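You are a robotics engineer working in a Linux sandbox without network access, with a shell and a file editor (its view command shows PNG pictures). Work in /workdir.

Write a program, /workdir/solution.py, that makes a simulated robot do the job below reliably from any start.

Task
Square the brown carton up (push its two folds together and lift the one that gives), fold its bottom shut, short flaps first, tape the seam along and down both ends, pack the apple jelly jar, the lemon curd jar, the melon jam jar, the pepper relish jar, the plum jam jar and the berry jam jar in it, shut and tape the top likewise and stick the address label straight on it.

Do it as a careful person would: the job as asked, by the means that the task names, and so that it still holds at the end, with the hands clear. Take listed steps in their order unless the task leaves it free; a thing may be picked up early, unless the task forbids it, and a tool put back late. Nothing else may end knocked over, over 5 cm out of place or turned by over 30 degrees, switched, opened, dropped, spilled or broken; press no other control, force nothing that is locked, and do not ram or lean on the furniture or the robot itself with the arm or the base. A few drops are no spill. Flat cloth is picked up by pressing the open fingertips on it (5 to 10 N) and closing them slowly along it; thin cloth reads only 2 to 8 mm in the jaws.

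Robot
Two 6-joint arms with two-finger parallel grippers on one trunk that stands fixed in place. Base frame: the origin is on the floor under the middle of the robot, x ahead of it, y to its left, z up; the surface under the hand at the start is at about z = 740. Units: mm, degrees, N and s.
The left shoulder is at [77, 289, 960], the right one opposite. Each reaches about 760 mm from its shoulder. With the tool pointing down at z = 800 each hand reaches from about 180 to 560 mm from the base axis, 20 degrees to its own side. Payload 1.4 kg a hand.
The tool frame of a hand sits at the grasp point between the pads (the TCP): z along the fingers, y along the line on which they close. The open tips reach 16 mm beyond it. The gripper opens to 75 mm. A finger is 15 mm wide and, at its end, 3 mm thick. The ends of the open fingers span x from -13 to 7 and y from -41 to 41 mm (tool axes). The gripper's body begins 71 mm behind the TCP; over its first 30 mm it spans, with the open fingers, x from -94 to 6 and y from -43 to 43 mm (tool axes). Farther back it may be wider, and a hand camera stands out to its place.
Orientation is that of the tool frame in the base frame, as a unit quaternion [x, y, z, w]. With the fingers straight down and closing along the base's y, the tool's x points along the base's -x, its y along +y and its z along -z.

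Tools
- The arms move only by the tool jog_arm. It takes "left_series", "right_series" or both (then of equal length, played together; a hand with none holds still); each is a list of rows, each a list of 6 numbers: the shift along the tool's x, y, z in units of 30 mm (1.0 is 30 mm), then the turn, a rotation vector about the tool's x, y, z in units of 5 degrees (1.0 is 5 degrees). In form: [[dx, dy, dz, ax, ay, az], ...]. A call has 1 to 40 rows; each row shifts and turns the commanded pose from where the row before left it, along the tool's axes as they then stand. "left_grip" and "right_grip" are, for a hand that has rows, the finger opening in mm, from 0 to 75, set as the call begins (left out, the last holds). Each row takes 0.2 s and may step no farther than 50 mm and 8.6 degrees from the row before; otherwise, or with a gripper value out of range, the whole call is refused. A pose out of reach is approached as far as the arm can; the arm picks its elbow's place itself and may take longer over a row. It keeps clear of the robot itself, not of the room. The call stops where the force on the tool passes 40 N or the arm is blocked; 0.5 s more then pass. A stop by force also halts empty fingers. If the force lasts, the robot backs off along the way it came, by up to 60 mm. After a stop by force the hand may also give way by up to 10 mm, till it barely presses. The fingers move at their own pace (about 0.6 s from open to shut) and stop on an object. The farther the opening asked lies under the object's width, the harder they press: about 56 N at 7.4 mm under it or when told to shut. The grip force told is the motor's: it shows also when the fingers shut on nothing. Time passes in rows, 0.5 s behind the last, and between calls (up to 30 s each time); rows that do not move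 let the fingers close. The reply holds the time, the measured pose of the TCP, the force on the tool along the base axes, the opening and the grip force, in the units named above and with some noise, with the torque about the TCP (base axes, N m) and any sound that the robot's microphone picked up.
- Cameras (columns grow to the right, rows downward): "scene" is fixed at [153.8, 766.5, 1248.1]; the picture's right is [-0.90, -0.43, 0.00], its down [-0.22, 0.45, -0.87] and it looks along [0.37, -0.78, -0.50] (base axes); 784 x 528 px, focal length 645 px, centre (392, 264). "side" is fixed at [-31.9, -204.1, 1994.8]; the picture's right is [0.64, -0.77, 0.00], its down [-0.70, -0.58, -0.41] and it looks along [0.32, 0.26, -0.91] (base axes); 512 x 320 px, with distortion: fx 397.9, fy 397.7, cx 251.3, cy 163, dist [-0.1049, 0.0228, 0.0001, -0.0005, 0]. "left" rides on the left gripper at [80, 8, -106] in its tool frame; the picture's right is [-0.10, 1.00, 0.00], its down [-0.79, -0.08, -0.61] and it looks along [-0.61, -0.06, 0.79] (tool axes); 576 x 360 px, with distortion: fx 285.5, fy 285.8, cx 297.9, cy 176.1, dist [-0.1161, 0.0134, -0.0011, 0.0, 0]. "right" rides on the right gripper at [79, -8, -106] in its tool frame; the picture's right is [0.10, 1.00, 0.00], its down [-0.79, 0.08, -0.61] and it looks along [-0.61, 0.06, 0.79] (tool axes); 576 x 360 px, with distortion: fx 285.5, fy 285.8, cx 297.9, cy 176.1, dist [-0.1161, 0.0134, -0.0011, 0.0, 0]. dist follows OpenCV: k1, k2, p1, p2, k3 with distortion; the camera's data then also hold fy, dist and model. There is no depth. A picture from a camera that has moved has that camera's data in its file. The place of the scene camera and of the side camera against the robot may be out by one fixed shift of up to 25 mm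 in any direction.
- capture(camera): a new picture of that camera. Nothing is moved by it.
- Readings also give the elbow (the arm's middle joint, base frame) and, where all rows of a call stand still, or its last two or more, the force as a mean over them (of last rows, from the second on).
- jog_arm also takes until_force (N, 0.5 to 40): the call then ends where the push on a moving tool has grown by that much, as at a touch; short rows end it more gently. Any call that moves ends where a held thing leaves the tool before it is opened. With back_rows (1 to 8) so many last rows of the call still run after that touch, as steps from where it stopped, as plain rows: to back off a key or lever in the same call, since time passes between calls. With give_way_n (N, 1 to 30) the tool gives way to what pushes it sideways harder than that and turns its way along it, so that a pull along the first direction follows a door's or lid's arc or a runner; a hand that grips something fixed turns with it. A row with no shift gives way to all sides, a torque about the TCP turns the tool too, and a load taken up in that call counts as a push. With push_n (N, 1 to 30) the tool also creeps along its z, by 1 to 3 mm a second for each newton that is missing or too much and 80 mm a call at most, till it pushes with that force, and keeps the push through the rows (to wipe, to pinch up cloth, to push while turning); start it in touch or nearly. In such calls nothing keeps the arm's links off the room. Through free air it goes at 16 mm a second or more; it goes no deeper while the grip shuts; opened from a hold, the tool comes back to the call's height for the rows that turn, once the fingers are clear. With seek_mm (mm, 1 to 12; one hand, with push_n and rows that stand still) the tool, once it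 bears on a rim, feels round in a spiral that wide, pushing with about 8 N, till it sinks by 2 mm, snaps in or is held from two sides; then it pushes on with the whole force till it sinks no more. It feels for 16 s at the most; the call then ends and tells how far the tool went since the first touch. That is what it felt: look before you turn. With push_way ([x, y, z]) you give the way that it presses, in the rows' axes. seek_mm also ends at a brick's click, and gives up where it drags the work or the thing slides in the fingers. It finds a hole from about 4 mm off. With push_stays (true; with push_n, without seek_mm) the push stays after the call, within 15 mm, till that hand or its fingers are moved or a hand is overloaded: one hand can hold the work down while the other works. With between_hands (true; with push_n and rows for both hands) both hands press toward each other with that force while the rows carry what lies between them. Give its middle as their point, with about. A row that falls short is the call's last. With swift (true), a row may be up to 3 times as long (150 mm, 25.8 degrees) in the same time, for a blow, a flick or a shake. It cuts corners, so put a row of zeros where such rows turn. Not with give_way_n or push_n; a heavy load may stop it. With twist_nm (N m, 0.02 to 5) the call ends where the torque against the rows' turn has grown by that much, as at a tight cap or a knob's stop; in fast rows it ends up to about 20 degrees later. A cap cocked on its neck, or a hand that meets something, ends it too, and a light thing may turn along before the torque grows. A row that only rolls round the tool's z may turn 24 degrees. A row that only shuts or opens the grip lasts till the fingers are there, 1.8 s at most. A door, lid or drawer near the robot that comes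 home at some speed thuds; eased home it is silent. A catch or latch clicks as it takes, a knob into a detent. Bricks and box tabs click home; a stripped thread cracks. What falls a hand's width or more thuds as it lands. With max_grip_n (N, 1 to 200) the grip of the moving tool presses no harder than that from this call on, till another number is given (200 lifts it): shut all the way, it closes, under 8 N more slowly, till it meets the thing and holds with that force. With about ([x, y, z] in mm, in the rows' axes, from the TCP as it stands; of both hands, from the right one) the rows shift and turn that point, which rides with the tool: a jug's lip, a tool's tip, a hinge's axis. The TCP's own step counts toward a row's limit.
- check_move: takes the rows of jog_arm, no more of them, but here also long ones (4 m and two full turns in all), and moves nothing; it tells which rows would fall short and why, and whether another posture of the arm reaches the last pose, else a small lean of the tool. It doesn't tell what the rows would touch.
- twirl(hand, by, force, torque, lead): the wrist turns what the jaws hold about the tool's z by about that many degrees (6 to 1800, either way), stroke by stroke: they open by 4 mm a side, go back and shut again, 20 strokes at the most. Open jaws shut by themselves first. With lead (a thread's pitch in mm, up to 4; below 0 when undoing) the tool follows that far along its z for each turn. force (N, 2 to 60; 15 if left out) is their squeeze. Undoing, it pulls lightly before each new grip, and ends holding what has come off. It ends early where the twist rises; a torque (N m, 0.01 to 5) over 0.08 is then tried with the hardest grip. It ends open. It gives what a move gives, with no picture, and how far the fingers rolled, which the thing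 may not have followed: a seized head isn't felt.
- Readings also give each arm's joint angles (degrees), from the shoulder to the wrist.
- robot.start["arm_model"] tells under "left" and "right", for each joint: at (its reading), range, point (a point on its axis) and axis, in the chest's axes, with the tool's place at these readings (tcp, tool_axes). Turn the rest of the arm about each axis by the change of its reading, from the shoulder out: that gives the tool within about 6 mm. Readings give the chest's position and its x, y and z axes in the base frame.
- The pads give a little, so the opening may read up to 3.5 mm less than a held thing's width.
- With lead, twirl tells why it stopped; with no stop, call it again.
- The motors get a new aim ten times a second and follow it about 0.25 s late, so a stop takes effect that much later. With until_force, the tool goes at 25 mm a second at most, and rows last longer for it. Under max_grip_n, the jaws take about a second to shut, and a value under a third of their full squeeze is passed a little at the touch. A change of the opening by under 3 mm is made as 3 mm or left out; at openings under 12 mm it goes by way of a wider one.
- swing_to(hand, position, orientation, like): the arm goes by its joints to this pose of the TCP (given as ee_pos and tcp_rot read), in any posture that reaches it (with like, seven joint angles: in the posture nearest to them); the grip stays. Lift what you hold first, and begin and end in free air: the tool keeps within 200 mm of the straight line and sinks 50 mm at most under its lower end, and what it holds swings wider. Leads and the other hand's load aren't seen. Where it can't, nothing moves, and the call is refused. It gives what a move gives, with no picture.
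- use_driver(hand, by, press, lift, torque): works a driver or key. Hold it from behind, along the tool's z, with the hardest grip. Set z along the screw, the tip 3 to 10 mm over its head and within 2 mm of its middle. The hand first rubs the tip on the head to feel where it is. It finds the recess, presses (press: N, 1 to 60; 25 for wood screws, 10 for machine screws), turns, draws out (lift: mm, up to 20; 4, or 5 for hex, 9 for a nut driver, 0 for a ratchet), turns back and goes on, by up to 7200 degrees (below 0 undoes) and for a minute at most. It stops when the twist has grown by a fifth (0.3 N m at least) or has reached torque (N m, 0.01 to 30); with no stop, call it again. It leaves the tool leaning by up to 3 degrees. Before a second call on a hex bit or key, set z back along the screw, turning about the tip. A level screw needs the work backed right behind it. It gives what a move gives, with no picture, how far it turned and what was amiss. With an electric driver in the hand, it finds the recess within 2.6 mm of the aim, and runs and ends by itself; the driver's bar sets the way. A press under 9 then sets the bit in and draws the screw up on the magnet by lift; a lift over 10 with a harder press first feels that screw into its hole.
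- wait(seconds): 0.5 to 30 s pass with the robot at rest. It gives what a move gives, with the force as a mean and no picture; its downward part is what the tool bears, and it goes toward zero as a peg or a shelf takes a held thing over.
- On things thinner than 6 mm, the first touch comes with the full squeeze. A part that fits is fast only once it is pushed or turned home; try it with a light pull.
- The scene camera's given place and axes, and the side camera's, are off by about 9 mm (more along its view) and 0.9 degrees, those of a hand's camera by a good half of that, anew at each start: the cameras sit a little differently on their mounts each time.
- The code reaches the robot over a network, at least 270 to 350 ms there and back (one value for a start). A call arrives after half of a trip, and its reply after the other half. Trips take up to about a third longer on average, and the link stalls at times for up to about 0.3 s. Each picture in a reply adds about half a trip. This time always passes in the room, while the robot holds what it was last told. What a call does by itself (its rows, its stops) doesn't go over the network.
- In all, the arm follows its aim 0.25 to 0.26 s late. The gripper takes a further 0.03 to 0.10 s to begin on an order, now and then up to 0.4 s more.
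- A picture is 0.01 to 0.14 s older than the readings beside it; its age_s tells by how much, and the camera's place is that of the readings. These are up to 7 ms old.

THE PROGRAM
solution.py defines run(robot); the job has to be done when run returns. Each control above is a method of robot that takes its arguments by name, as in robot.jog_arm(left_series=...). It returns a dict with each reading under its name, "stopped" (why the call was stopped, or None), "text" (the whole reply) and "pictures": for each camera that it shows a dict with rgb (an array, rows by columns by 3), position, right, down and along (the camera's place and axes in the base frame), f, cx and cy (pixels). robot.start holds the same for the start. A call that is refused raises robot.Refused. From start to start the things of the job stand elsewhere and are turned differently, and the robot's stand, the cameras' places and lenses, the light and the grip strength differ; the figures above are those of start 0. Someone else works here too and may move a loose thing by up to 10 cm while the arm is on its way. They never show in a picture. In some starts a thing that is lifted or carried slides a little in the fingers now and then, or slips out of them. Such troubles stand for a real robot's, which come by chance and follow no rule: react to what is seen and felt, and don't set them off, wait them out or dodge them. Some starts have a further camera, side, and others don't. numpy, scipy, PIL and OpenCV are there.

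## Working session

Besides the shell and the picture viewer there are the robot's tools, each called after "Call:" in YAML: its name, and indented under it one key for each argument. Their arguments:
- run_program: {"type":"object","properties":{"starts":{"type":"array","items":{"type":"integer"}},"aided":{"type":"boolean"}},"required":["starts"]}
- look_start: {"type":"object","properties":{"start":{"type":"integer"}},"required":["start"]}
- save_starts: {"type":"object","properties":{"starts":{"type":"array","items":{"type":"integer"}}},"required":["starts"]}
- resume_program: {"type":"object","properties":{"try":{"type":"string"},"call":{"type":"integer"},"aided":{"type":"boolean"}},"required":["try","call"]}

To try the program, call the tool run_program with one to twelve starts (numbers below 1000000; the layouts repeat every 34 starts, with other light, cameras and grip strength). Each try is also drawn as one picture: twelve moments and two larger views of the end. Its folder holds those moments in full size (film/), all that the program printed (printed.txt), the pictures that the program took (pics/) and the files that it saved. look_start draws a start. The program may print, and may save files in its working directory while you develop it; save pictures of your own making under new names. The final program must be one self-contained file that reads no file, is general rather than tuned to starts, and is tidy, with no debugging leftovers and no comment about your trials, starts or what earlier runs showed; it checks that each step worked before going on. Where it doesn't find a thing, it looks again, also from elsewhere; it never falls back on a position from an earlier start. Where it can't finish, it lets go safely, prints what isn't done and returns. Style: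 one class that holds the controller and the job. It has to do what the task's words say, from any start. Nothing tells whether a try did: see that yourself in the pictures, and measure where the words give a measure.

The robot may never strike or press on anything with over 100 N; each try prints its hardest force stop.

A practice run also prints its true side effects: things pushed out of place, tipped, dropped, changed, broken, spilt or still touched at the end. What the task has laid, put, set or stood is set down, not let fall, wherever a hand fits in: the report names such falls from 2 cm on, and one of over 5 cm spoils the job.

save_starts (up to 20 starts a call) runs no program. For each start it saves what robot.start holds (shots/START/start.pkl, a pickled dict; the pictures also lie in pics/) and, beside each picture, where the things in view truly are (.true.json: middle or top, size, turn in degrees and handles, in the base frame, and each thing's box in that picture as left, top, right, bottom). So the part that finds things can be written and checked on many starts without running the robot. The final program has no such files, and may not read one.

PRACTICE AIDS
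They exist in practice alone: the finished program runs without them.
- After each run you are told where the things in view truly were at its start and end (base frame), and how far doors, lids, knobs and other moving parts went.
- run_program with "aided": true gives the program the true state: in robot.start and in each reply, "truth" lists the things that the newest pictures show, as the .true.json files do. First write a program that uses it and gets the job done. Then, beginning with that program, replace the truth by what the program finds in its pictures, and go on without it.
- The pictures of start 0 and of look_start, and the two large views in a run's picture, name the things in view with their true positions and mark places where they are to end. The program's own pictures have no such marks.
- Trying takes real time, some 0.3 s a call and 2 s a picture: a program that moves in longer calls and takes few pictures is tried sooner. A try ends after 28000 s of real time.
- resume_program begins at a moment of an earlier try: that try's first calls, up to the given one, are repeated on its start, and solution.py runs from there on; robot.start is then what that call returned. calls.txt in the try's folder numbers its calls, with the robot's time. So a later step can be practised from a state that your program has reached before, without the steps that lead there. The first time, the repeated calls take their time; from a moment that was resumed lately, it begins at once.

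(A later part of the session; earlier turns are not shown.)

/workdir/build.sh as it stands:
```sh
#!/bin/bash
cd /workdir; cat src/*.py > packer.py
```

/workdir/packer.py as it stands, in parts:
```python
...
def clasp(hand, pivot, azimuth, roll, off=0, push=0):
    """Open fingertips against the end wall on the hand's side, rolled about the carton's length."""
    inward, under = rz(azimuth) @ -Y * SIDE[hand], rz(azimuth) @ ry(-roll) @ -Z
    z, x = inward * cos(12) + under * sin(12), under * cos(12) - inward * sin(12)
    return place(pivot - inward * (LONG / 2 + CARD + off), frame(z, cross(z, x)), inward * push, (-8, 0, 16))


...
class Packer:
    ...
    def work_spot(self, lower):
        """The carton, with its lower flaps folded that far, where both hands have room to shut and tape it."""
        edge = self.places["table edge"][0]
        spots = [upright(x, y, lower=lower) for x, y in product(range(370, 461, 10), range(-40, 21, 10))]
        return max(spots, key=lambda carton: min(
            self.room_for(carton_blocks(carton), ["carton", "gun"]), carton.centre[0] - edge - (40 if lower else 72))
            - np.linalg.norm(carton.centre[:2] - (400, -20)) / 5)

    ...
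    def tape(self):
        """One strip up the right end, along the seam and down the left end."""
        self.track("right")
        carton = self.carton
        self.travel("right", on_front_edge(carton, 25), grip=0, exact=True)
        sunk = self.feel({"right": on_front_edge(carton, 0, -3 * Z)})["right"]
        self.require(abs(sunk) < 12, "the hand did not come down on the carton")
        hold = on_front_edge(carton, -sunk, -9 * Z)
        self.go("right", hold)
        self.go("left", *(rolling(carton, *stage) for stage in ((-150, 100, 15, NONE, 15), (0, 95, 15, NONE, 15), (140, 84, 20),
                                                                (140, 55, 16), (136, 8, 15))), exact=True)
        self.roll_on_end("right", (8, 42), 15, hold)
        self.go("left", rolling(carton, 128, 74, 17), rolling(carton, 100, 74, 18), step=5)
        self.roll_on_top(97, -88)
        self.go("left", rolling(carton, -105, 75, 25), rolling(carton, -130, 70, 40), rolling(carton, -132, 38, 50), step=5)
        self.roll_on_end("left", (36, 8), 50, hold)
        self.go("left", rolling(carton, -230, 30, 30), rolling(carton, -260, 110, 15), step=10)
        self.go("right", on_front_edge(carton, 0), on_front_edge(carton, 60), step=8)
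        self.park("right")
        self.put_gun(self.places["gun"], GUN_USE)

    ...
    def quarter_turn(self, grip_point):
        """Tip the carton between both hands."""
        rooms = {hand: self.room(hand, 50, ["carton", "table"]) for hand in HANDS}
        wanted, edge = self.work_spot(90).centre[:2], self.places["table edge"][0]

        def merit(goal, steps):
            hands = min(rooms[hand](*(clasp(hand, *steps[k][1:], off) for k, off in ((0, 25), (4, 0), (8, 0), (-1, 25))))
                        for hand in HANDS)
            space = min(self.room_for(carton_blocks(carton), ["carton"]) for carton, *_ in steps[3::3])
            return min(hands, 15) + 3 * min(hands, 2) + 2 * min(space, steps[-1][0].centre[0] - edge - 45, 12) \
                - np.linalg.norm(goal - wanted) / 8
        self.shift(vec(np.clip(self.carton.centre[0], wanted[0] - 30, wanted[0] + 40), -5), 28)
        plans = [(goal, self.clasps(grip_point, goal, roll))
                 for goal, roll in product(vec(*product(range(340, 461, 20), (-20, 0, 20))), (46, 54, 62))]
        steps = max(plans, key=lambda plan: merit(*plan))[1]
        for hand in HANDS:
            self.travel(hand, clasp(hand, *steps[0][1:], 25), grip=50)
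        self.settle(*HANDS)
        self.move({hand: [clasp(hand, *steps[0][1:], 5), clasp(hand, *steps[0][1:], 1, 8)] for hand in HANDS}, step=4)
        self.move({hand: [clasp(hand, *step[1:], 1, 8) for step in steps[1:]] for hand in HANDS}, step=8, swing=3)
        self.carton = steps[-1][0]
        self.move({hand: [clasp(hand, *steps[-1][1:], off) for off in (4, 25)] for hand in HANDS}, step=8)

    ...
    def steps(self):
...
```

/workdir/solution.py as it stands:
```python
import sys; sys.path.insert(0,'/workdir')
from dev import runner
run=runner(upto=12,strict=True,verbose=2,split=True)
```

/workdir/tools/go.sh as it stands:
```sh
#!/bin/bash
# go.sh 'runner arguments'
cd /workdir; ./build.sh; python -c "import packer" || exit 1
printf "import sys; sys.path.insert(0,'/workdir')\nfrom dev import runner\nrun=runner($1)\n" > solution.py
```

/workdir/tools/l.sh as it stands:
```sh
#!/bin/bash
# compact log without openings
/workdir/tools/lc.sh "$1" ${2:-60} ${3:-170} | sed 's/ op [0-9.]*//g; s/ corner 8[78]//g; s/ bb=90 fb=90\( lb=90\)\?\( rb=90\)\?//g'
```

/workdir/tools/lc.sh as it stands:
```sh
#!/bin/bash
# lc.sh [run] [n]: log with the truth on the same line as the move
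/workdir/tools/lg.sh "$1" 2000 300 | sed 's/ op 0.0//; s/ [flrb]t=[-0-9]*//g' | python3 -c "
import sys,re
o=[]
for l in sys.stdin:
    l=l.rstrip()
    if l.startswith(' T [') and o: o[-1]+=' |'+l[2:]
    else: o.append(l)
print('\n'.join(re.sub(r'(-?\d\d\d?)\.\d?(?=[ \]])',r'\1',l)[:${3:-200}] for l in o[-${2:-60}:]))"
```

```bash
cd /workdir; python - <<'E'
import sys; sys.path.insert(0,'tools'); from sub import *
sub('39','z, x = inward * cos(12) + under * sin(12), under * cos(12) - inward * sin(12)','z, x = inward * cos(16) + under * sin(16), under * cos(16) - inward * sin(16)')
sub('65','range(-40, 21, 10))]','range(-30, 21, 10))]','carton.centre[:2] - (400, -20)) / 5','carton.centre[:2] - (435 if lower else 400, -10)) / 5')
sub('70','(136, 8, 15))), exact=True)','(136, 2, 15))), exact=True)','(8, 42), 15','(2, 42), 15','(36, 8), 50','(36, -5), 50')
sub('75','((0, 25), (4, 0), (8, 0), (-1, 25))','((0, 16), (4, 0), (8, 0), (-1, 16))','clasp(hand, *steps[0][1:], 25), grip=50','clasp(hand, *steps[0][1:], 16), grip=50','for off in (4, 25)]','for off in (4, 16)]',
 'wanted[0] + 40), -5), 28)','wanted[0] + 40), 0), 30)',"self.work_spot(90).centre[:2], self.places","self.work_spot(0).centre[:2], self.places")
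E
cat src/60*; cat src/65* | sed -n 60,110p; sed -n '/def inspect/,/def survey/p' src/50*
```

```text
    # ------------------------------------------------------------ carrying

    def take(self, hand, name, width, weight=0, centre=NONE, balls=()):
        """Shut the fingers on a thing of about that width, and from now on reckon with its load."""
        self.require(np.linalg.norm(self.miss(hand)) < 13, f"the {hand} hand's fingers did not get about the {name}")
        opening = self.grip(hand, max(width - 10, 0))
        self.require(abs(opening - width) < min(5, 0.75 * width), f"the {hand} hand missed the {name}")
        self.holding, self.load[hand], self.carried[hand] = name, (weight, centre), np.reshape(balls, (-1, 4))
        self.taken = hand, self.way[hand], opening

    def release(self, hand, opening):
        self.holding, self.load[hand], self.carried[hand] = None, (0.0, NONE), np.zeros((0, 4))
        self.grip(hand, opening)

    def set_down(self, hand, way, opening):
        """Lower what is held till something bears it, and let it go."""
        self.go(hand, raised(way, 8), step=10)
        self.load[hand] = (0.0, NONE)
        self.go(hand, raised(way, -2), step=5)
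        self.release(hand, opening)

    def strokes(self, hand, name, path, contact, opening):
        """Ways for fingertips to go with a point of a thing through places (x, y, yaw), each as far as
        it can, the longest first. Open fingers turn with the thing."""
        room, strokes = self.room(hand, opening, [name, "table"]), []
        for azimuth, tilt in product(range(-180, 180, 20), (0, 15, 28)):
            ways = (place(at * (1, 1, 0) + rz(at[2]) @ contact, lean(azimuth + at[2] * bool(opening), tilt)) for at in path)
            strokes.append(list(takewhile(lambda way: room(way, raised(way, 50)) > 8, ways)))
        return sorted(filter(len, strokes), key=lambda ways: -len(ways) - room(ways[0], ways[-1]) / 10)[:12]

    def slide(self, name, path, top, span, weight):
        """Press on top of a thing and slide it along a path: with both hands, span apart, if they
        can, else with one. Gives the place reached."""
        path = np.array(list(takewhile(lambda at: abs(at[2] - path[0, 2]) < 64, path)))
        across = rz(-(path[0, 2] + path[-1, 2]) / 2) @ Y * span / 2

        def length(pair):
            def apart(ways):
                return gap(*(self.arm(h, self.reach(h, way)[0], hand_balls(h, 0)) for h, way in zip(HANDS, ways))) > 12
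            return len(list(takewhile(apart, zip(*pair))))
        pair = max(product(*(self.strokes(h, name, path, Z * top + across * SIDE[h], 0) for h in HANDS)), key=length, default=())
        if length(pair) >= min(len(path), 6):
            strokes, opening = {hand: ways[:length(pair)] for hand, ways in zip(HANDS, pair)}, 0
        else:
            singles = [(hand, ways) for hand, offset in product(HANDS, (NONE, X, -X, Y, -Y))
                       for ways in self.strokes(hand, name, path, Z * top + offset * span / 4, 75)[:1]]
            self.require(singles, "cannot slide the carton")
            strokes, opening = dict([max(singles, key=lambda single: len(single[1]))]), 75
        for hand in HANDS:
            self.travel(hand, raised(strokes[hand][0], 45) if hand in strokes else self.parking[hand], grip=opening)
        self.settle(*strokes)
        depths = self.feel({hand: ways[0]._replace(force=-5 * Z) for hand, ways in strokes.items()})
        self.require(max(map(abs, depths.values())) < 11, "the fingers did not come down on the carton")
        press, drag = (8 + weight / 2) / len(strokes), (8 + 1.5 * weight) / 4 / len(strokes)

        def dragging(hand, way, toward):
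            return raised(way, -depths[hand])._replace(force=unit(toward * (1, 1, 0) + 0.5 * Z) * (drag, drag, 0) - press * Z)
        self.move({hand: [dragging(hand, b, b.p - a.p) for a, b in zip(ways[:1] + ways, ways)]
                   for hand, ways in strokes.items()}, step=16, rest=2)
        for _ in range(2):
            short = {h: (ways[-1].p + ways[-1].R @ TIP - self.point(h)) * (1, 1, 0) for h, ways in strokes.items()}
            self.move({h: [dragging(h, raised(self.shifted(h, 0.7 * by), depths[h]), by)] for h, by in short.items()}, rest=2)
        self.move({hand: [self.shifted(hand, NONE), self.shifted(hand, 50 * Z)] for hand in strokes})
        return path[min(map(len, strokes.values())) - 1]

    # ------------------------------------------------------------ the jars

    def jar_hold(self, hand, name, spot, tilt, height):
        """The roomiest way to hold a jar that stands on a spot, with its room."""
        room = self.room(hand, ABOUT_JAR, [name])
        ways = [on_jar(spot, azimuth, tilt, height) for azimuth in range(-180, 180, 10)]
        return max(((room(way, over(way), raised(way, 60)), way) for way in ways), key=lambda result: result[0])

    def pick_jar(self, hand, name, tilt, height):
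        self.approach(hand, name, lambda spot: over(self.jar_hold(hand, name, spot, tilt, height)[1]), ABOUT_JAR)
        way = place(vec(*self.places[name][:2], height), self.way[hand].R, at=self.way[hand].at)
        self.go(hand, over(way, 0.6), way, step=10, exact=True)
        middle = way.at + way.R.T @ Z * ((TABLE + JAR_TOP) / 2 - height)
        self.take(hand, name, 50, JAR_WEIGHT, middle, [*middle, 33])
        self.go(hand, raised(way, 25), step=10)

    def free_spots(self, name, xs, ys):
        """Spots on the table where a jar has room, those nearest to the right arm first."""
        obstacles, edge = self.obstacles([name, "table"]), self.places["table edge"][0]
        return sorted((vec(x, y, 0) for y, x in product(ys, xs)
                       if x > edge + 42 and block_gap(vec([x, y, JAR_TOP, 26]), obstacles) > 22), key=stretch)

    def jar_move(self, name):
        """A hand, a tilt and a way point that bring a jar aside, or else nearer; None if there is none."""
        first, count = max(self.places["table edge"][0] + 45, 280), len(self.jars_in_the_way())
        aside = self.free_spots(name, first + np.arange(3) * 84, ASIDE - np.arange(5) * 84)
        aside = aside[:count][::-1] + aside[count:count + 2]
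        nearer = [spot for spot in self.free_spots(name, range(420, 601, 45), range(-300, 1, 50))
                  if stretch(spot) < stretch(self.places[name]) - 30]
        for least, (hand, spots) in product((6, 0, -6), (("right", aside), ("right", nearer), ("left", nearer))):
            tilts = [tilt for tilt in (10, 25, 40, -15, 50, 56, 63, 65)
                     if self.jar_hold(hand, name, self.places[name], tilt, CARRY_HEIGHT)[0] > least]
            for spot, tilt in product(spots, tilts):
                room, way = self.jar_hold(hand, name, spot, tilt, CARRY_HEIGHT)
                if room > least:
                    return hand, tilt, way
        return None

    def jars_in_the_way(self):
        names = [name for name in JAR_HUES if self.places[name][1] > ASIDE + 25]
        return sorted(names, key=lambda name: stretch(self.places[name]))

    def clear_table(self):
        """Stand the jars at the side, and fetch those behind the carton once that has been drawn nearer."""
        for _ in range(14):
            waiting = self.jars_in_the_way()
            if not waiting:
                return
            name, move = next(((name, move) for name in waiting if (move := self.jar_move(name))), (None, None))
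            if not move:
                self.slide_flat(self.turning_spot())
                self.require(any(map(self.jar_move, waiting)), f"cannot reach the {waiting[0]}")
                continue
            hand, tilt, way = move
            self.park(OTHER[hand])
            self.pick_jar(hand, name, tilt, CARRY_HEIGHT)
            self.travel(hand, raised(way, 25))
            self.set_down(hand, way, ABOUT_JAR)
            self.places[name] = vec(*(way.p + way.R @ way.at)[:2], 0)
            self.go(hand, over(way))
            if not self.locate(name, self.look(hand), 24):
                self.seek(hand, name)
        raise self.Failed("the jars do not stay aside")

    def pack(self):
        for slot in SLOTS[len(self.packed):]:
            name = max((name for name in JAR_HUES if name not in self.packed), key=lambda name: stretch(self.places[name]) / 50
                       + min(self.jar_hold("right", name, self.places[name], slot.tilt, slot.hold)[0], 6))
            self.shift(self.work_spot(90).centre[:2], 40)
            self.pick_jar("right", name, slot.tilt, slot.hold)
            above, entry, *inside, down = into_slot(self.carton, slot)
            self.travel("right", above)
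            self.go("right", entry, exact=True)
            self.go("right", *inside, step=10, exact=True)
            self.set_down("right", down, 60)
            self.packed.append(name)
            del self.places[name]
            self.go("right", *inside[::-1], entry, above, step=10)

        def span():
            return self.point("left", self.way["left"].at) - self.point("right", self.way["right"].at)

        def follow(*stages):
            steps = [opening_ways(flat, corner, squeeze, felt) for corner, squeeze in stages]
            self.move({hand: [ways[hand] for ways in steps] for hand in HANDS}, step=5, rest=2)
        shut = np.linalg.norm(span())
        follow((0, 7), (10, 8), (23, 9))
        for squeeze in (12, 15, 18, 21, 23.5, 26):
            follow((23, squeeze))
            if np.linalg.norm(span()) < shut - 3:
                break
        else:
            follow((23, 9), (10, 7), (0, 4), (0, 0))
            raise self.Failed("the carton's fold does not give")
        stages = (35, 6), (50, 4), (58, 3), (70, 3), (80, 3)
        follow(*(stage for stage in stages if SHORT * sin(stage[0]) > -span()[2]), (94, 3))
        self.move({"right": [self.shifted("right", by) for by in ((0, -45, -5), (0, -110, -25), (0, -150, -25), (0, -150, 60))],
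                   "left": [self.shifted("left", by) for by in (NONE, NONE, (0, 30, 10), (0, 60, 80))]}, step=5)
        del self.places["flat"]
        self.carton = opened(flat)

    def work_spot(self, lower):
        """The carton, with its lower flaps folded that far, where both hands have room to shut and tape it."""
        edge = self.places["table edge"][0]
        spots = [upright(x, y, lower=lower) for x, y in product(range(370, 461, 10), range(-30, 21, 10))]
        return max(spots, key=lambda carton: min(
            self.room_for(carton_blocks(carton), ["carton", "gun"]), carton.centre[0] - edge - (40 if lower else 72))
            - np.linalg.norm(carton.centre[:2] - (435 if lower else 400, -10)) / 5)

    def stand_up(self):
        """Take the opened carton by a flap and stand it on its top flaps."""
        self.park("left")
        self.track("right", *(resting(sheared(self.carton, corner)) for corner in (30, 58)))
        goal = sheared(self.work_spot(0), self.carton.corner)
        risen = goal._replace(centre=vec(goal.centre[0], self.carton.centre[1], goal.centre[2]))
        start, up, end = nip_upper(self.carton, 15), nip_upper(risen), nip_upper(goal)
        self.travel("right", backed(start, 45), grip=40, exact=True)
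        self.go("right", start, step=8)
        self.take("right", "carton", 2.6)
        self.go("right", *(raised(blend(start, up, t), 60 * sin(180 * t) + 10 * t) for t in np.linspace(0.2, 1, 5)),
                raised(end, 10), step=12)
        self.go("right", raised(end, -4), step=5)
        self.release("right", 30)
        self.carton = goal
        self.go("right", backed(end, 20), backed(nip_upper(goal, -8), 50))
    def inspect(self, hand, target, distance=330, rank=0):
        """A picture of a target, from above if that can be had; rank picks other viewpoints."""
        now = self.posture(hand)
        sight = self.seat[hand][1][:, 2]
        ways = sorted(self.viewpoints(hand, target, (distance, 1.25 * distance, 1.6 * distance)), key=lambda w:
                      np.linalg.norm(w[1] - now) / 2 + 150 * (w[0].R @ sight)[2] + np.linalg.norm(w[0].p - target) / 3)
        if not ways:
            return []
        self.travel(hand, ways[rank * 7 % len(ways)][0])
        self.rest(hand)
        return self.look(hand)

    # ------------------------------------------------------------ finding things

    def candidates(self, name, views, near, reach, step, turns=(0,), count=1):
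        """The likeliest places (x, y, yaw) of a thing around a place, each with its score."""
        shape, tone, _ = KINDS[name]
        found = peaks(*search(views, tone, placed(shape, *near),
                              vec(*near[:2], TABLE + 40), reach, step, turns), count)
        return [(near + change, score) for change, score in found]

    def refined(self, name, views, rough):
        """A thing's place fitted to its edges, and the share of them that was found."""
        shape, tone, _ = KINDS[name]
        points = placed(shape, *rough).points
        views = sorted(views, key=lambda v: -visible(v, points).mean() * unit(v.p - points[0])[2] / np.linalg.norm(v.p - points[0]))
        return fit(views[:6], tone, lambda v: placed(shape, *v), rough,
                   (10, 10, 0 if name in JAR_HUES else 5), (6, 4, 3), slack=1.5)

    def find(self, name, views, near, reach, turns=(0,), step=6, least=0.3):
        """Look for a thing in pictures and note its place; False if it is not there."""
        for rough, score in self.candidates(name, views, near, reach, step, turns):
            where, share = self.refined(name, views, rough)
            self.note(name, score, share)
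            if score > least and share > least / 1.5:
                self.places[name] = slits_to_the_left(views, where) if name == "flat" else where
                return True
        return False

    def find_jars(self, views, near, reach):
        """Look for jars, told apart by their lids; gives the places of those seen."""
        seen = {}
        for rough, score in self.candidates("apple jelly", views, vec(*near[:2], 0), reach, 4, count=9):
            where, share = self.refined("apple jelly", views, rough)
            lid = colours_at(views, circle(vec(*where[:2], JAR_TOP), 20.5).points)
            self.note('jar', score, share)
            if score > 0.25 and share > 0.3 and len(lid):
                hue, saturation, _ = cv2.cvtColor(np.float32(lid[None] / 255), cv2.COLOR_RGB2HSV)[0].T
                votes = {name: np.mean((abs(wrap(hue - own)) < 14) & (saturation > 0.15)) for name, own in JAR_HUES.items()}
                name = max(votes, key=votes.get)
                if votes[name] > 0.5:
                    seen.setdefault(name, where)
        return seen

    # ------------------------------------------------------------ calibrating

    def flat_edges(self, view):
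        """The flat carton's edges in a picture whose camera may be some degrees out."""
        tone, rough = lit_card_tone, self.places["flat"]
        start = [*self.candidates("flat", [view], rough, 70, 10, np.arange(-15, 16, 3)), (rough, 0)][0][0]

        def model(v):
            return posed(FLAT_OUTLINE._replace(points=FLAT_OUTLINE.points - Z * TABLE),
                         vec(v[0], v[1], TABLE + v[3]), turn((v[4], v[5], 0)) @ rz(v[2]))
        values, share = fit([view], tone, model, np.r_[start, NONE], (25, 25, 4, 15, 3, 3), (16, 10, 6, 4, 3), 0)
        return [(view, {"flat": snap(view, tone, model(values), 3)})] if share > 0.5 else []

    def edges_in(self, views, names, reach):
        """For each view the edges near where these things are expected."""
        shapes = {name: placed(KINDS[name].shape, *self.places[name]) for name in names}
        return [(view, {name: snap(self.located(view, self.error), KINDS[name].tone, shapes[name], reach)
                        for name in names}) for view in views]

    def bundle(self, sightings, tips):
        """Fit the errors of arms and cameras, and the things' places, to the edges and fingertips seen."""
        names = list(sightings[0][1])
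        start = {**self.error, **{name: self.places[name] for name in names}}
        ends = np.cumsum([len(part) for part in start.values()])[:-1]

        def misses(values):
            trial = dict(zip(start, np.split(values, ends)))
            points = {name: KINDS[name].shape.points @ rz(trial[name][2]).T + (*trial[name][:2], 0) for name in names}
            out = []
            for view, edges in sightings:
                view = self.located(view, trial)
                out += [misfit(view, points[name], edges[name]) / 3 for name in names]
            for hand, (view, pixels) in tips.items():
                p, R = true_pose(hand, view.state, trial[hand])
                out += [(project(self.located(view, trial), p + FINGERS[:, 0, 1] @ R.T) - pixels).ravel() / 3] * 20
            return np.concatenate(out)
        values = np.concatenate(list(start.values()))
        mean = np.concatenate([part * (name in names) for name, part in start.items()])
        spread = np.concatenate([ARM_SPREAD, ARM_SPREAD, SCENE_SPREAD] + [(90, 90, 20 * (name not in JAR_HUES)) for name in names])
        for scale in (1.5, 0.5, 0.25):
            values = adjust(misses, values, mean, spread, scale, rounds=1)
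        for name, part in zip(start, np.split(values, ends)):
            (self.places if name in names else self.error)[name] = part
        self.way = {hand: Way(*self.pose(hand)) for hand in HANDS}
        return np.mean(np.abs(misses(values)) < 0.5)

    def calibrate(self, views, rough):
        """Find the arms' errors and the flat carton from the hands' pictures of it; gives the fingertips' pixels."""
        found = self.candidates("flat", views[::2], rough, 120, 20, np.arange(-90, 90, 7.5))
        self.require(found, "the flat carton is not to be seen")
        self.places["flat"] = found[0][0]
        tips = {}
        for hand in HANDS:
            own = [view for view in views if view.camera == hand]
            expected = project(own[0]._replace(p=self.seat[hand][0], R=self.seat[hand][1]), FINGERS)
            tips[hand] = own[0], np.array([edges[0, 1] + finger_shift(own, edges) for edges in expected])
        sightings = sum((self.flat_edges(view) for view in views), [])
        self.require(len(sightings) > len(views) / 2, "the flat carton's edges are not clear")
        self.bundle(sightings, tips)
        self.places["flat"] = slits_to_the_left([self.located(view, self.error) for view in views], self.places["flat"])
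        self.require(self.bundle(self.edges_in(views, ["flat"], 6), tips) > 0.7, "the pictures of the carton disagree")
        return tips

    def align_scene(self, scene, names):
        """Shift the scene camera so that it sees things about where the hands found them."""
        scene = self.located(scene, self.error)
        results = [search([scene], KINDS[name].tone, placed(KINDS[name].shape, *self.places[name]),
                          vec(*self.places[name][:2], TABLE), 72, 6) for name in names]
        total = sum(ndimage.maximum_filter(score, (1, 3, 3)) + score for score, _ in results)
        self.error["scene"][:2] -= results[0][1].reshape(-1, 3)[total.argmax(), :2]

    def tours(self):
        """Both hands' pictures of the flat carton, taken while it lay still."""
        for _ in range(3):
            before = self.look("scene")[0]
            found = self.candidates("flat", [before], vec(450, 130, 0), (220, 240), 20, np.arange(-90, 90, 7.5))
            self.require(found, "the flat carton is not to be seen")
            rough = found[0][0]
            views = [view for hand in HANDS for view in self.tour(hand, vec(rough[0], rough[1] + 30 * SIDE[hand] - 30, TABLE), 9)]
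            after = self.look("scene")[0]
            spots = vec(*product(range(-240, 241, 4), range(-240, 241, 4), [TABLE + 10])) + (*rough[:2], 0)
            pixels = project(after, spots[visible(after, spots)])
            if np.mean(abs(tone_at(after, lit_card_tone, pixels) - tone_at(before, lit_card_tone, pixels)) > 0.6) < 0.012:
                return views, after, rough
        raise self.Failed("the carton does not lie still")

    def survey(self):
```

```bash
cd /workdir; tools/go.sh "upto=12,strict=True,verbose=2,split=True"
```

```text
(no output)
```

Call:
resume_program:
  try: "107_start0"
  call: 558
  aided: true

```text
start 0: the program ran to its end; ended at 1299 s after 37 calls; force stops 0; side effects: none; picture: runs/108_start0/film.png
truly, at the start (base frame, mm): brown carton middle [380.0, 230.0, 742.0], turned -90.0 degrees; apple jelly jar middle [265.0, -85.0, 761.0], turned -99.0 degrees; brown carton inside top [335.0, 230.0, 818.0], turned -90.0 degrees; lemon curd jar middle [234.0, -181.0, 761.0], turned -174.0 degrees; melon jam jar middle [347.0, -85.0, 761.0], turned -81.0 degrees; pepper relish jar middle [356.0, -225.0, 761.0], turned -9.0 degrees; plum jam jar middle [450.0, -66.0, 761.0], turned -143.0 degrees; berry jam jar middle [552.0, 11.0, 761.0], turned 52.0 degrees; address label middle [550.0, -160.0, 815.0], turned -90.0 degrees; brown carton back bottom flap middle [291.0, 80.0, 751.0], turned to 0.0 degrees (shut 90.0, open 0.0); brown carton back wall middle [380.0, 80.0, 751.0], turned to 178.0 degrees (shut 90.0, open 0.0); brown carton right bottom flap middle [295.0, 50.0, 744.0], turned to -0.0 degrees (shut 90.0, open 0.0); brown carton right wall middle [380.0, 50.0, 744.0], turned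 to 2.0 degrees (shut 90.0, open 0.0); brown carton front bottom flap middle [291.0, 230.0, 742.0], turned to 0.0 degrees (shut 90.0, open 0.0); brown carton back top flap middle [469.0, 80.0, 751.0], turned to 0.0 degrees (shut 90.0, open 0.0); brown carton left bottom flap middle [295.0, 260.0, 748.0], turned to 0.0 degrees (shut 90.0, open 0.0)
truly, at the end (base frame, mm): brown carton middle [466.0, -18.0, 792.0], turned -90.0 degrees; apple jelly jar middle [366.0, -499.0, 761.0], turned 151.0 degrees; lemon curd jar middle [443.0, -419.0, 761.0], turned 96.0 degrees; melon jam jar middle [363.0, -413.0, 761.0], turned -131.0 degrees; pepper relish jar middle [286.0, -572.0, 761.0], turned -38.0 degrees; plum jam jar middle [279.0, -496.0, 761.0], turned 86.0 degrees; berry jam jar middle [281.0, -402.0, 761.0], turned 62.0 degrees; address label middle [550.0, -160.0, 815.0], turned -90.0 degrees; brown carton left wall middle [388.0, 85.0, 793.0], turned to 87.4 degrees (shut 90.0, open 0.0); brown carton right wall middle [390.0, -128.0, 793.0], turned to 87.4 degrees (shut 90.0, open 0.0); brown carton right top flap middle [390.0, -128.0, 878.0], turned to 0.3 degrees (shut 90.0, open 0.0); brown carton left top flap middle [388.0, 86.0, 878.0], turned to -0.2 degrees (shut 90.0, open 0.0); brown carton left bottom flap middle [390.0, 47.0, 746.0], turned to 89.7 degrees (shut 90.0, open 0.0); brown carton right bottom flap middle [388.0, -90.0, 746.0], turned to 89.7 degrees (shut 90.0, open 0.0); brown carton back wall middle [312.0, -25.0, 793.0], turned to 92.6 degrees (shut 90.0, open 0.0); brown carton front bottom flap middle [427.0, -18.0, 742.0], turned to 90.0 degrees (shut 90.0, open 0.0)
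truly, parts that move: brown carton back bottom flap turns from 90 (shut) to 0 (open) degrees: 0 at the start, 0 to 90.2 on the way, 89.7 at the end; brown carton back wall turns from 90 (shut) to 0 (open) degrees: 178 at the start, 92.6 to 178 on the way, 92.6 at the end; brown carton right bottom flap turns from 90 (shut) to 0 (open) degrees: -0 at the start, -0 to 90 on the way, 89.7 at the end; brown carton right wall turns from 90 (shut) to 0 (open) degrees: 2 at the start, 2 to 87.4 on the way, 87.4 at the end; brown carton front bottom flap turns from 90 (shut) to 0 (open) degrees: 0 at the start, 0 to 90.3 on the way, 90 at the end; brown carton back top flap turns from 90 (shut) to 0 (open) degrees: 0 at the start, 0 to 1.3 on the way, 1.3 at the end; brown carton left bottom flap turns from 90 (shut) to 0 (open) degrees: 0 at the start, 0 to 90 on the way, 89.7 at the end; brown carton front top flap turns from 90 (shut) to 0 (open) degrees: -1.3 at the start, -1.3 to -0 on the way, -0.5 at the end
```

```bash
cd /workdir; tools/l.sh "" 70
```

```text
resumed /workdir/runs/107_start0/10.state 1.6
== 10 tip the carton over
 563 carton 36 0.62
 E 563 track [404 -28 866] yaw 2.1 corner 86 [90 90 91 91]
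 T track [403 -29 865] yaw 1.9
 564 quarter_turn:1901 l [378 96 869] miss [-5.7 1.1 2.7]
 566 quarter_turn:1901 r [396 -153 863] miss [2.9 1.1 -2.7]
 567 quarter_turn:1902 l [387 94 868] miss [2.6 -0.5 2.4] r [390 -152 863] miss [-3.4 1.8 -3.1]
 568 quarter_turn:1902 l [379 96 862] miss [-5. 1. -3.8] r [391 -154 864 ] miss [-2.3 0.3 -2.5]
 569 quarter_turn:1903 l [380 78 870] miss [-5. -2.5 4.4] r [394 -139 867] miss [1.3 0.2 0.8] | [405 -30 867 ] yaw 3.4 tilt 1 fb=90 lb=90 rb=90
 572 quarter_turn:1904 l [399 87 836] miss [-0.3 -2.1 5.9] r [403 -128 836] miss [3.9 1.3 5.7] | [400 -20 819] yaw 2.9
 574 quarter_turn:1906 l [399 104 830] miss [-0.5 -0.9 0. ] r [406 -146 836] miss [6.6 -1.9 5.5]
 T end [400 -21 818] yaw 2.7
MARK 11 call 576 t 1231.1
== 11 set the carton upright
 581 carton 36 0.68
 E 581 track [399 -24 818] yaw 2.8 corner 86 [92 90 101 96]
 T track [400 -21 818] yaw 2.7 fb=90 lb=90 rb=90
 583 quarter_turn:1901 l [370 100 822 ] miss [-0.8 0.7 3.2]
 585 quarter_turn:1901 r [386 -151 816] miss [2.1 -1.1 -2.2]
 586 quarter_turn:1902 l [371 99 817] miss [-0.3 -0. -1. ] r [382 -150 816] miss [-1.6 -0. -2. ]
 587 quarter_turn:1902 r [388 -150 820] miss [4.6 -0.4 2.1]
 588 quarter_turn:1903 l [371 85 815] miss [-0.7 0.8 -3.2] r [379 -132 821 ] miss [-3.8 3. 2.2] | [403 -22 818] yaw 1.2
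 591 quarter_turn:1904 l [382 88 823 ] miss [2. -1.1 10] r [385 -127 823] miss [5.6 2.1 11] | [384 -19 796] yaw 0.7 tilt 2 bb=90 lb=90 rb=90
 593 quarter_turn:1906 l [378 104 811 ] miss [-2. -0.4 -1.5] r [387 -144 822] miss [7.1 0.7 9.8]
 T end [385 -19 793] yaw 0.6 fb=90 lb=90 rb=90
MARK 12 call 595 t 1298.3
```

```bash
cd /workdir; tools/go.sh "upto=13,strict=True,verbose=1"
```

```text
(no output)
```

Call:
resume_program:
  try: "108_start0"
  call: 595
  aided: true

```text
start 0: the program ran to its end; ended at 1663 s after 140 calls; force stops 0; side effects: none; picture: runs/109_start0/film.png
truly, at the start (base frame, mm): brown carton middle [380.0, 230.0, 742.0], turned -90.0 degrees; apple jelly jar middle [265.0, -85.0, 761.0], turned -99.0 degrees; brown carton inside top [335.0, 230.0, 818.0], turned -90.0 degrees; lemon curd jar middle [234.0, -181.0, 761.0], turned -174.0 degrees; melon jam jar middle [347.0, -85.0, 761.0], turned -81.0 degrees; pepper relish jar middle [356.0, -225.0, 761.0], turned -9.0 degrees; plum jam jar middle [450.0, -66.0, 761.0], turned -143.0 degrees; berry jam jar middle [552.0, 11.0, 761.0], turned 52.0 degrees; address label middle [550.0, -160.0, 815.0], turned -90.0 degrees; brown carton back bottom flap middle [291.0, 80.0, 751.0], turned to 0.0 degrees (shut 90.0, open 0.0); brown carton back wall middle [380.0, 80.0, 751.0], turned to 178.0 degrees (shut 90.0, open 0.0); brown carton right bottom flap middle [295.0, 50.0, 744.0], turned to -0.0 degrees (shut 90.0, open 0.0); brown carton right wall middle [380.0, 50.0, 744.0], turned to 2.0 degrees (shut 90.0, open 0.0); brown carton front bottom flap middle [291.0, 230.0, 742.0], turned to 0.0 degrees (shut 90.0, open 0.0); brown carton back top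 flap middle [469.0, 80.0, 751.0], turned to 0.0 degrees (shut 90.0, open 0.0); brown carton left bottom flap middle [295.0, 260.0, 748.0], turned to 0.0 degrees (shut 90.0, open 0.0)
truly, at the end (base frame, mm): brown carton middle [485.0, 29.0, 792.0], turned -95.0 degrees; apple jelly jar middle [447.0, 107.0, 769.0], turned -21.0 degrees; brown carton inside top [409.0, 37.0, 748.0], turned -95.0 degrees; lemon curd jar middle [378.0, 112.0, 769.0], turned -151.0 degrees; melon jam jar middle [450.0, -34.0, 769.0], turned -36.0 degrees; pepper relish jar middle [372.0, -27.0, 769.0], turned 109.0 degrees; plum jam jar middle [398.0, 55.0, 768.0], turned -56.0 degrees; berry jam jar middle [281.0, -402.0, 761.0], turned 62.0 degrees; address label middle [550.0, -160.0, 815.0], turned -90.0 degrees; brown carton back bottom flap middle [370.0, 34.0, 742.0], turned to 89.9 degrees (shut 90.0, open 0.0); brown carton front bottom flap middle [447.0, 33.0, 742.0], turned to 89.9 degrees (shut 90.0, open 0.0); brown carton left bottom flap middle [416.0, 101.0, 746.0], turned to 89.7 degrees (shut 90.0, open 0.0); brown carton back wall middle [332.0, 37.0, 793.0], turned to 92.6 degrees (shut 90.0, open 0.0); brown carton left wall middle [418.0, 140.0, 792.0], turned to 87.4 degrees (shut 90.0, open 0.0); brown carton right bottom flap middle [400.0, -35.0, 746.0], turned to 89.7 degrees (shut 90.0, open 0.0); brown carton back top flap middle [332.0, 37.0, 881.0], turned to 0.4 degrees (shut 90.0, open 0.0)
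truly, parts that move: brown carton back bottom flap turns from 90 (shut) to 0 (open) degrees: 0 at the start, 0 to 89.9 on the way, 89.9 at the end; brown carton back wall turns from 90 (shut) to 0 (open) degrees: 178 at the start, 92.6 to 178 on the way, 92.6 at the end; brown carton right bottom flap turns from 90 (shut) to 0 (open) degrees: -0 at the start, -0 to 89.8 on the way, 89.7 at the end; brown carton right wall turns from 90 (shut) to 0 (open) degrees: 2 at the start, 2 to 87.4 on the way, 87.4 at the end; brown carton front bottom flap turns from 90 (shut) to 0 (open) degrees: 0 at the start, 0 to 90.1 on the way, 89.9 at the end; brown carton back top flap turns from 90 (shut) to 0 (open) degrees: 0 at the start, -0.7 to 1.3 on the way, 0.4 at the end; brown carton left bottom flap turns from 90 (shut) to 0 (open) degrees: 0 at the start, 0 to 89.8 on the way, 89.7 at the end; brown carton right top flap turns from 90 (shut) to 0 (open) degrees: 0.3 at the start, -0 to 0.3 on the way, 0.2 at the end
```

```bash
cd /workdir; tools/l.sh "" 90
```

```text
 643 approach:1407 r [366 -469 834] miss [-4.8 2.6 -7.9]
 644 approach:1407 r [369 -471 840] miss [-1.5 0.6 -2.2]
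 645 approach:1407 r [371 -473 841] miss [0.2 -1.8 -1. ]
 646 locate apple jelly 24 True [367 -493 0. ] moved [5.4 2.8 0. ] err [3.2 4.2 0. ]
 647 pick_jar:1515 r [364 -491 770] miss [-2.7 1.4 -1.4]
 648 pick_jar:1515 r [368 -494 772] miss [1.4 -1.2 0.3]
 649 pick_jar:1515 r [363 -492 771] miss [-3.8 0.5 -0.5]
 650 take:1444 r [363 -492 771] miss [-3.8 0.4 -0.8]
 650 take right apple jelly 49 miss [-4.1 0.7 -1.4]
 651 pick_jar:1518 r [367 -493 797] miss [-0.2 -0.2 0.9]
 653 pack:1575 r [410 84 979] miss [1.4 0.7 4.4]
 654 pack:1576 r [412 86 942] miss [3.3 1.9 7.7]
 655 pack:1576 r [409 84 939] miss [0.4 0.5 4.1]
 656 pack:1576 r [409 84 933] miss [0. 0. -1.2]
 657 pack:1577 r [441 99 815] miss [4.1 0.4 5.3]
 658 pack:1577 r [439 98 813] miss [2. -0.5 3.1]
 659 pack:1577 r [439 98 812] miss [1.4 -0.3 2.5]
 660 set_down:1455 r [439 100 796] miss [2.1 2.1 4.8]
 661 set_down:1457 r [440 101 786] miss [3.1 2.4 4.2]
 662 release:1451 r [440 101 783] miss [2.8 2.4 1.7]
 663 pack:1581 r [409 80 962] miss [0.5 -3.8 -12]
 668 carton 36 0.71
 E 668 track [403 30 793] yaw -3.9 corner 92 [1.1 1.2 0.6 2.3]
 T track [403 30 792] yaw -4.5
 669 approach:1407 r [275 -566 854] miss [-4.2 6.3 -5.5]
 670 approach:1407 r [281 -573 858] miss [1.8 -0.6 -1.3]
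 671 approach:1407 r [279 -570 859] miss [-0.7 2. -0.9]
 672 locate pepper relish 24 True [283 -569 0. ] moved [2.3 4.6 0. ] err [-1.4 0.6 0. ]
 673 pick_jar:1515 r [281 -566 777] miss [-1.2 3.7 -2.2]
 674 pick_jar:1515 r [283 -568 778] miss [0.6 1.5 -1.6]
 675 pick_jar:1515 r [282 -568 779] miss [-1. 1.4 -0.5]
 676 take:1444 r [282 -568 779] miss [-0.7 1.3 -0.3]
 676 take right pepper relish 50 miss [-0.7 1.1 -0.9]
 677 pick_jar:1518 r [281 -567 805] miss [-2. 2.4 0.6]
 678 pack:1575 r [404 -1.4 972] miss [2.8 -1.9 -2.9]
 679 pack:1576 r [403 -0.9 932] miss [2.4 -1.5 -2.2]
 680 pack:1576 r [401 -0.3 935 ] miss [0.2 -0.8 -0. ]
 681 pack:1577 r [377 -39 825] miss [1.3 -3.8 7.2]
 682 pack:1577 r [377 -34 819] miss [1.9 0.9 1.1]
 683 pack:1577 r [374 -37 817] miss [-1.5 -1.8 -0.4]
 684 set_down:1455 r [375 -36 802] miss [-0.9 -0.6 2.7]
 685 set_down:1457 r [377 -36 800] miss [1.3 -0.7 10]
 686 release:1451 r [377 -36 799] miss [1.3 -1.1 9.9]
 687 pack:1581 r [400 -0.2 973] miss [-0.8 -0.8 -1.1]
 692 carton 36 0.71
 E 692 track [403 27 793] yaw -4.0 corner 92 [-1.3 3.1 1.1 2.3]
 T track [403 30 792] yaw -4.5
 693 approach:1407 r [353 -408 854] miss [-2.4 0.9 -5. ]
 694 approach:1407 r [354 -407 858] miss [-1.6 1.4 -1. ]
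 695 approach:1407 r [359 -409 859] miss [3.3 -0.6 -0.3]
 696 locate melon jam 24 True [358 -412 0.] moved [-0.3 -2.6 0. ] err [-3. -0.7 0. ]
 697 pick_jar:1515 r [357 -411 778] miss [-0.1 0.7 -1.8]
 698 pick_jar:1515 r [355 -411 777] miss [-2.2 0.9 -2.3]
 699 pick_jar:1515 r [357 -412 779] miss [-0.9 0.1 -0.2]
 700 take:1444 r [357 -412 780 ] miss [-0.7 -0.1 0. ]
 700 take right melon jam 49 miss [-0.5 -0.1 -0.5]
 701 pick_jar:1518 r [356 -411 806] miss [-1.1 0.4 1.8]
 702 pack:1575 r [402 -1.8 974] miss [0.4 0.2 -0.3]
 703 pack:1576 r [402 -1.4 934] miss [0.9 0.6 -0.2]
 704 pack:1577 r [430 -41 819] miss [3.4 0.9 1.9]
 705 pack:1577 r [427 -41 817] miss [0.9 -0. -0.5]
 706 set_down:1455 r [429 -39 808] miss [2.8 2.8 8.5]
 707 set_down:1457 r [428 -40 801] miss [1. 1.3 11]
 708 release:1451 r [430 -40 802] miss [3.2 1.8 12]
 709 pack:1581 r [401 -4.7 979] miss [-0.3 -2.7 4.2]
 714 carton 36 0.71
 E 714 track [404 28 793] yaw -4.0 corner 92 [0. 1.6 1.7 2. ]
 T track [403 30 792] yaw -4.4
 716 approach:1407 r [274 -489 855] miss [-0.6 3.1 -2.7]
 717 approach:1407 r [274 -490 858] miss [-0.9 2.1 0.5]
 718 approach:1407 r [276 -495 858] miss [1.7 -2.2 0.2]
 719 locate plum jam 24 True [280 -496 0. ] moved [5.1 -3.2 0. ] err [2.9 -1.6 0. ]
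 720 pick_jar:1515 r [279 -494 776] miss [-0.4 1.6 -1.7]
 721 pick_jar:1515 r [279 -495 777] miss [-1. 0.7 -0.6]
 722 take:1444 r [279 -496 777] miss [-0.9 0.3 -0.4]
 722 take right plum jam 49 miss [-1.3 0.3 -0.9]
 723 pick_jar:1518 r [281 -497 803] miss [0.9 -1.4 0.8]
 725 pack:1575 r [419 48 989 ] miss [15 14 14 ]
 726 pack:1576 r [405 34 934] miss [1.5 1.1 -0.1]
 727 pack:1576 r [404 33 935] miss [0.4 0. 0.2]
 728 pack:1577 r [411 56 819] miss [29 20 3.6]
 729 pack:1577 r [399 51 806] miss [18 16 -9.5]
 730 pack:1577 r [384 43 789] miss [3.2 7.7 -26]
 731 set_down:1455 r [398 55 785] miss [16 19 -12]
 732 set_down:1457 r [398 54 785] miss [17 19 -2.4]
 733 release:1451 r [398 54 786] miss [17 18 -1.1]
 !! 734 ["right hand out of reach, approached as far as the arm can: row 1 (row 1: the arm can't take that pose from this posture; short by 11 mm and 2.0 degrees)"]
 734 TROUBLE pack the jars a place was out of reach
 at ['pack:1581', 'go:1047', 'move:1027', 'play:1015']
 T trouble [404 35 792] yaw -5.2
```

```bash
cd /workdir; tools/l.sh "" 200 | head -52
```

```text
resumed /workdir/runs/108_start0/12.state 0.8
== 12 pack the jars
 601 carton 36 0.6
 E 601 track [387 -22 793] yaw 1.0 corner 92 [-0.2 0. 2.2 1.8]
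 T track [385 -19 792] yaw 0.5
 603 nip:1692 r [311 -121 939] miss [-0.5 -1.2 0.8]
 604 nip:1692 r [312 -121 938] miss [0.5 -0.5 -0.2]
 605 nip:1693 r [310 -95 904] miss [-1.2 0.4 3.1]
 606 take:1444 r [310 -95 903] miss [-0.9 0.5 2.6]
 606 take right carton's flap 2.6 miss [-0.9 0.5 2.6]
 607 tow:1919 r [330 -53 905] miss [-2.2 -0.8 4.1]
 608 tow:1919 r [332 -50 903] miss [-0.7 1.8 2.2]
 609 tow:1919 r [332 -50 902] miss [-0.7 1.8 1.9]
 610 release:1451 r [334 -52 897] miss [1.4 -0.6 -3.7]
 611 shift:1940 r [334 -80 942] miss [1.5 -1.4 -0.1]
 616 carton 36 0.69
 E 616 track [411 23 793] yaw 0.3 corner 92 [0.8 2.7 1.4 2. ]
 T track [409 24 792] yaw 0.0 tilt 1 bb=90
 617 approach:1407 r [418 -402 841] miss [-1.2 0.8 -1. ]
 618 approach:1407 r [418 -403 840] miss [-0.6 0.1 -1.7]
 619 approach:1407 r [419 -403 840] miss [-0.2 0.3 -1.7]
 620 locate lemon curd 24 True [434 -415 0. ] moved [-6.8 1.2 0. ] err [-6.2 1.8 0. ]
 621 pick_jar:1515 r [438 -415 774] miss [4. -0.1 2.6]
 622 pick_jar:1515 r [433 -414 770] miss [-1.4 0.5 -1.2]
 623 pick_jar:1515 r [435 -416 772] miss [0.9 -1.6 0.7]
 624 take:1444 r [435 -417 772] miss [1. -1.8 0.7]
 624 take right lemon curd 49 miss [0.2 -1.5 -0.2]
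 625 pick_jar:1518 r [441 -419 802] miss [7. -3.8 5.6]
 626 pack:1575 r [410 81 988] miss [-0.9 0.4 13]
 627 pack:1576 r [412 83 949] miss [1.9 2.5 14]
 628 pack:1576 r [411 82 935] miss [0.7 1.6 0.7]
 629 pack:1576 r [411 81 933] miss [0.1 0.7 -1.5]
 630 pack:1577 r [391 95 817] miss [3.2 -0.2 7.5]
 631 pack:1577 r [391 97 815] miss [4. 1.3 5.1]
 632 pack:1577 r [386 94 805] miss [-1.3 -2. -4.1]
 633 set_down:1455 r [386 96 794] miss [-1.2 0.4 2.1]
 634 set_down:1457 r [387 97 794] miss [-0.5 1. 12]
 635 release:1451 r [383 92 773] miss [-4.1 -3.6 -8.2]
 636 pack:1581 r [411 77 961] miss [0.1 -3.4 -13]
 641 carton 36 0.67
 E 641 track [408 26 793] yaw -1.2 corner 92 [0.7 1.1 0.3 2.3]
 T track [407 26 792] yaw -1.7
 643 approach:1407 r [366 -469 834] miss [-4.8 2.6 -7.9]
 644 approach:1407 r [369 -471 840] miss [-1.5 0.6 -2.2]
 645 approach:1407 r [371 -473 841] miss [0.2 -1.8 -1. ]
 646 locate apple jelly 24 True [367 -493 0. ] moved [5.4 2.8 0. ] err [3.2 4.2 0. ]
 647 pick_jar:1515 r [364 -491 770] miss [-2.7 1.4 -1.4]
 648 pick_jar:1515 r [368 -494 772] miss [1.4 -1.2 0.3]
 649 pick_jar:1515 r [363 -492 771] miss [-3.8 0.5 -0.5]
 650 take:1444 r [363 -492 771] miss [-3.8 0.4 -0.8]
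 650 take right apple jelly 49 miss [-4.1 0.7 -1.4]
 651 pick_jar:1518 r [367 -493 797] miss [-0.2 -0.2 0.9]
```

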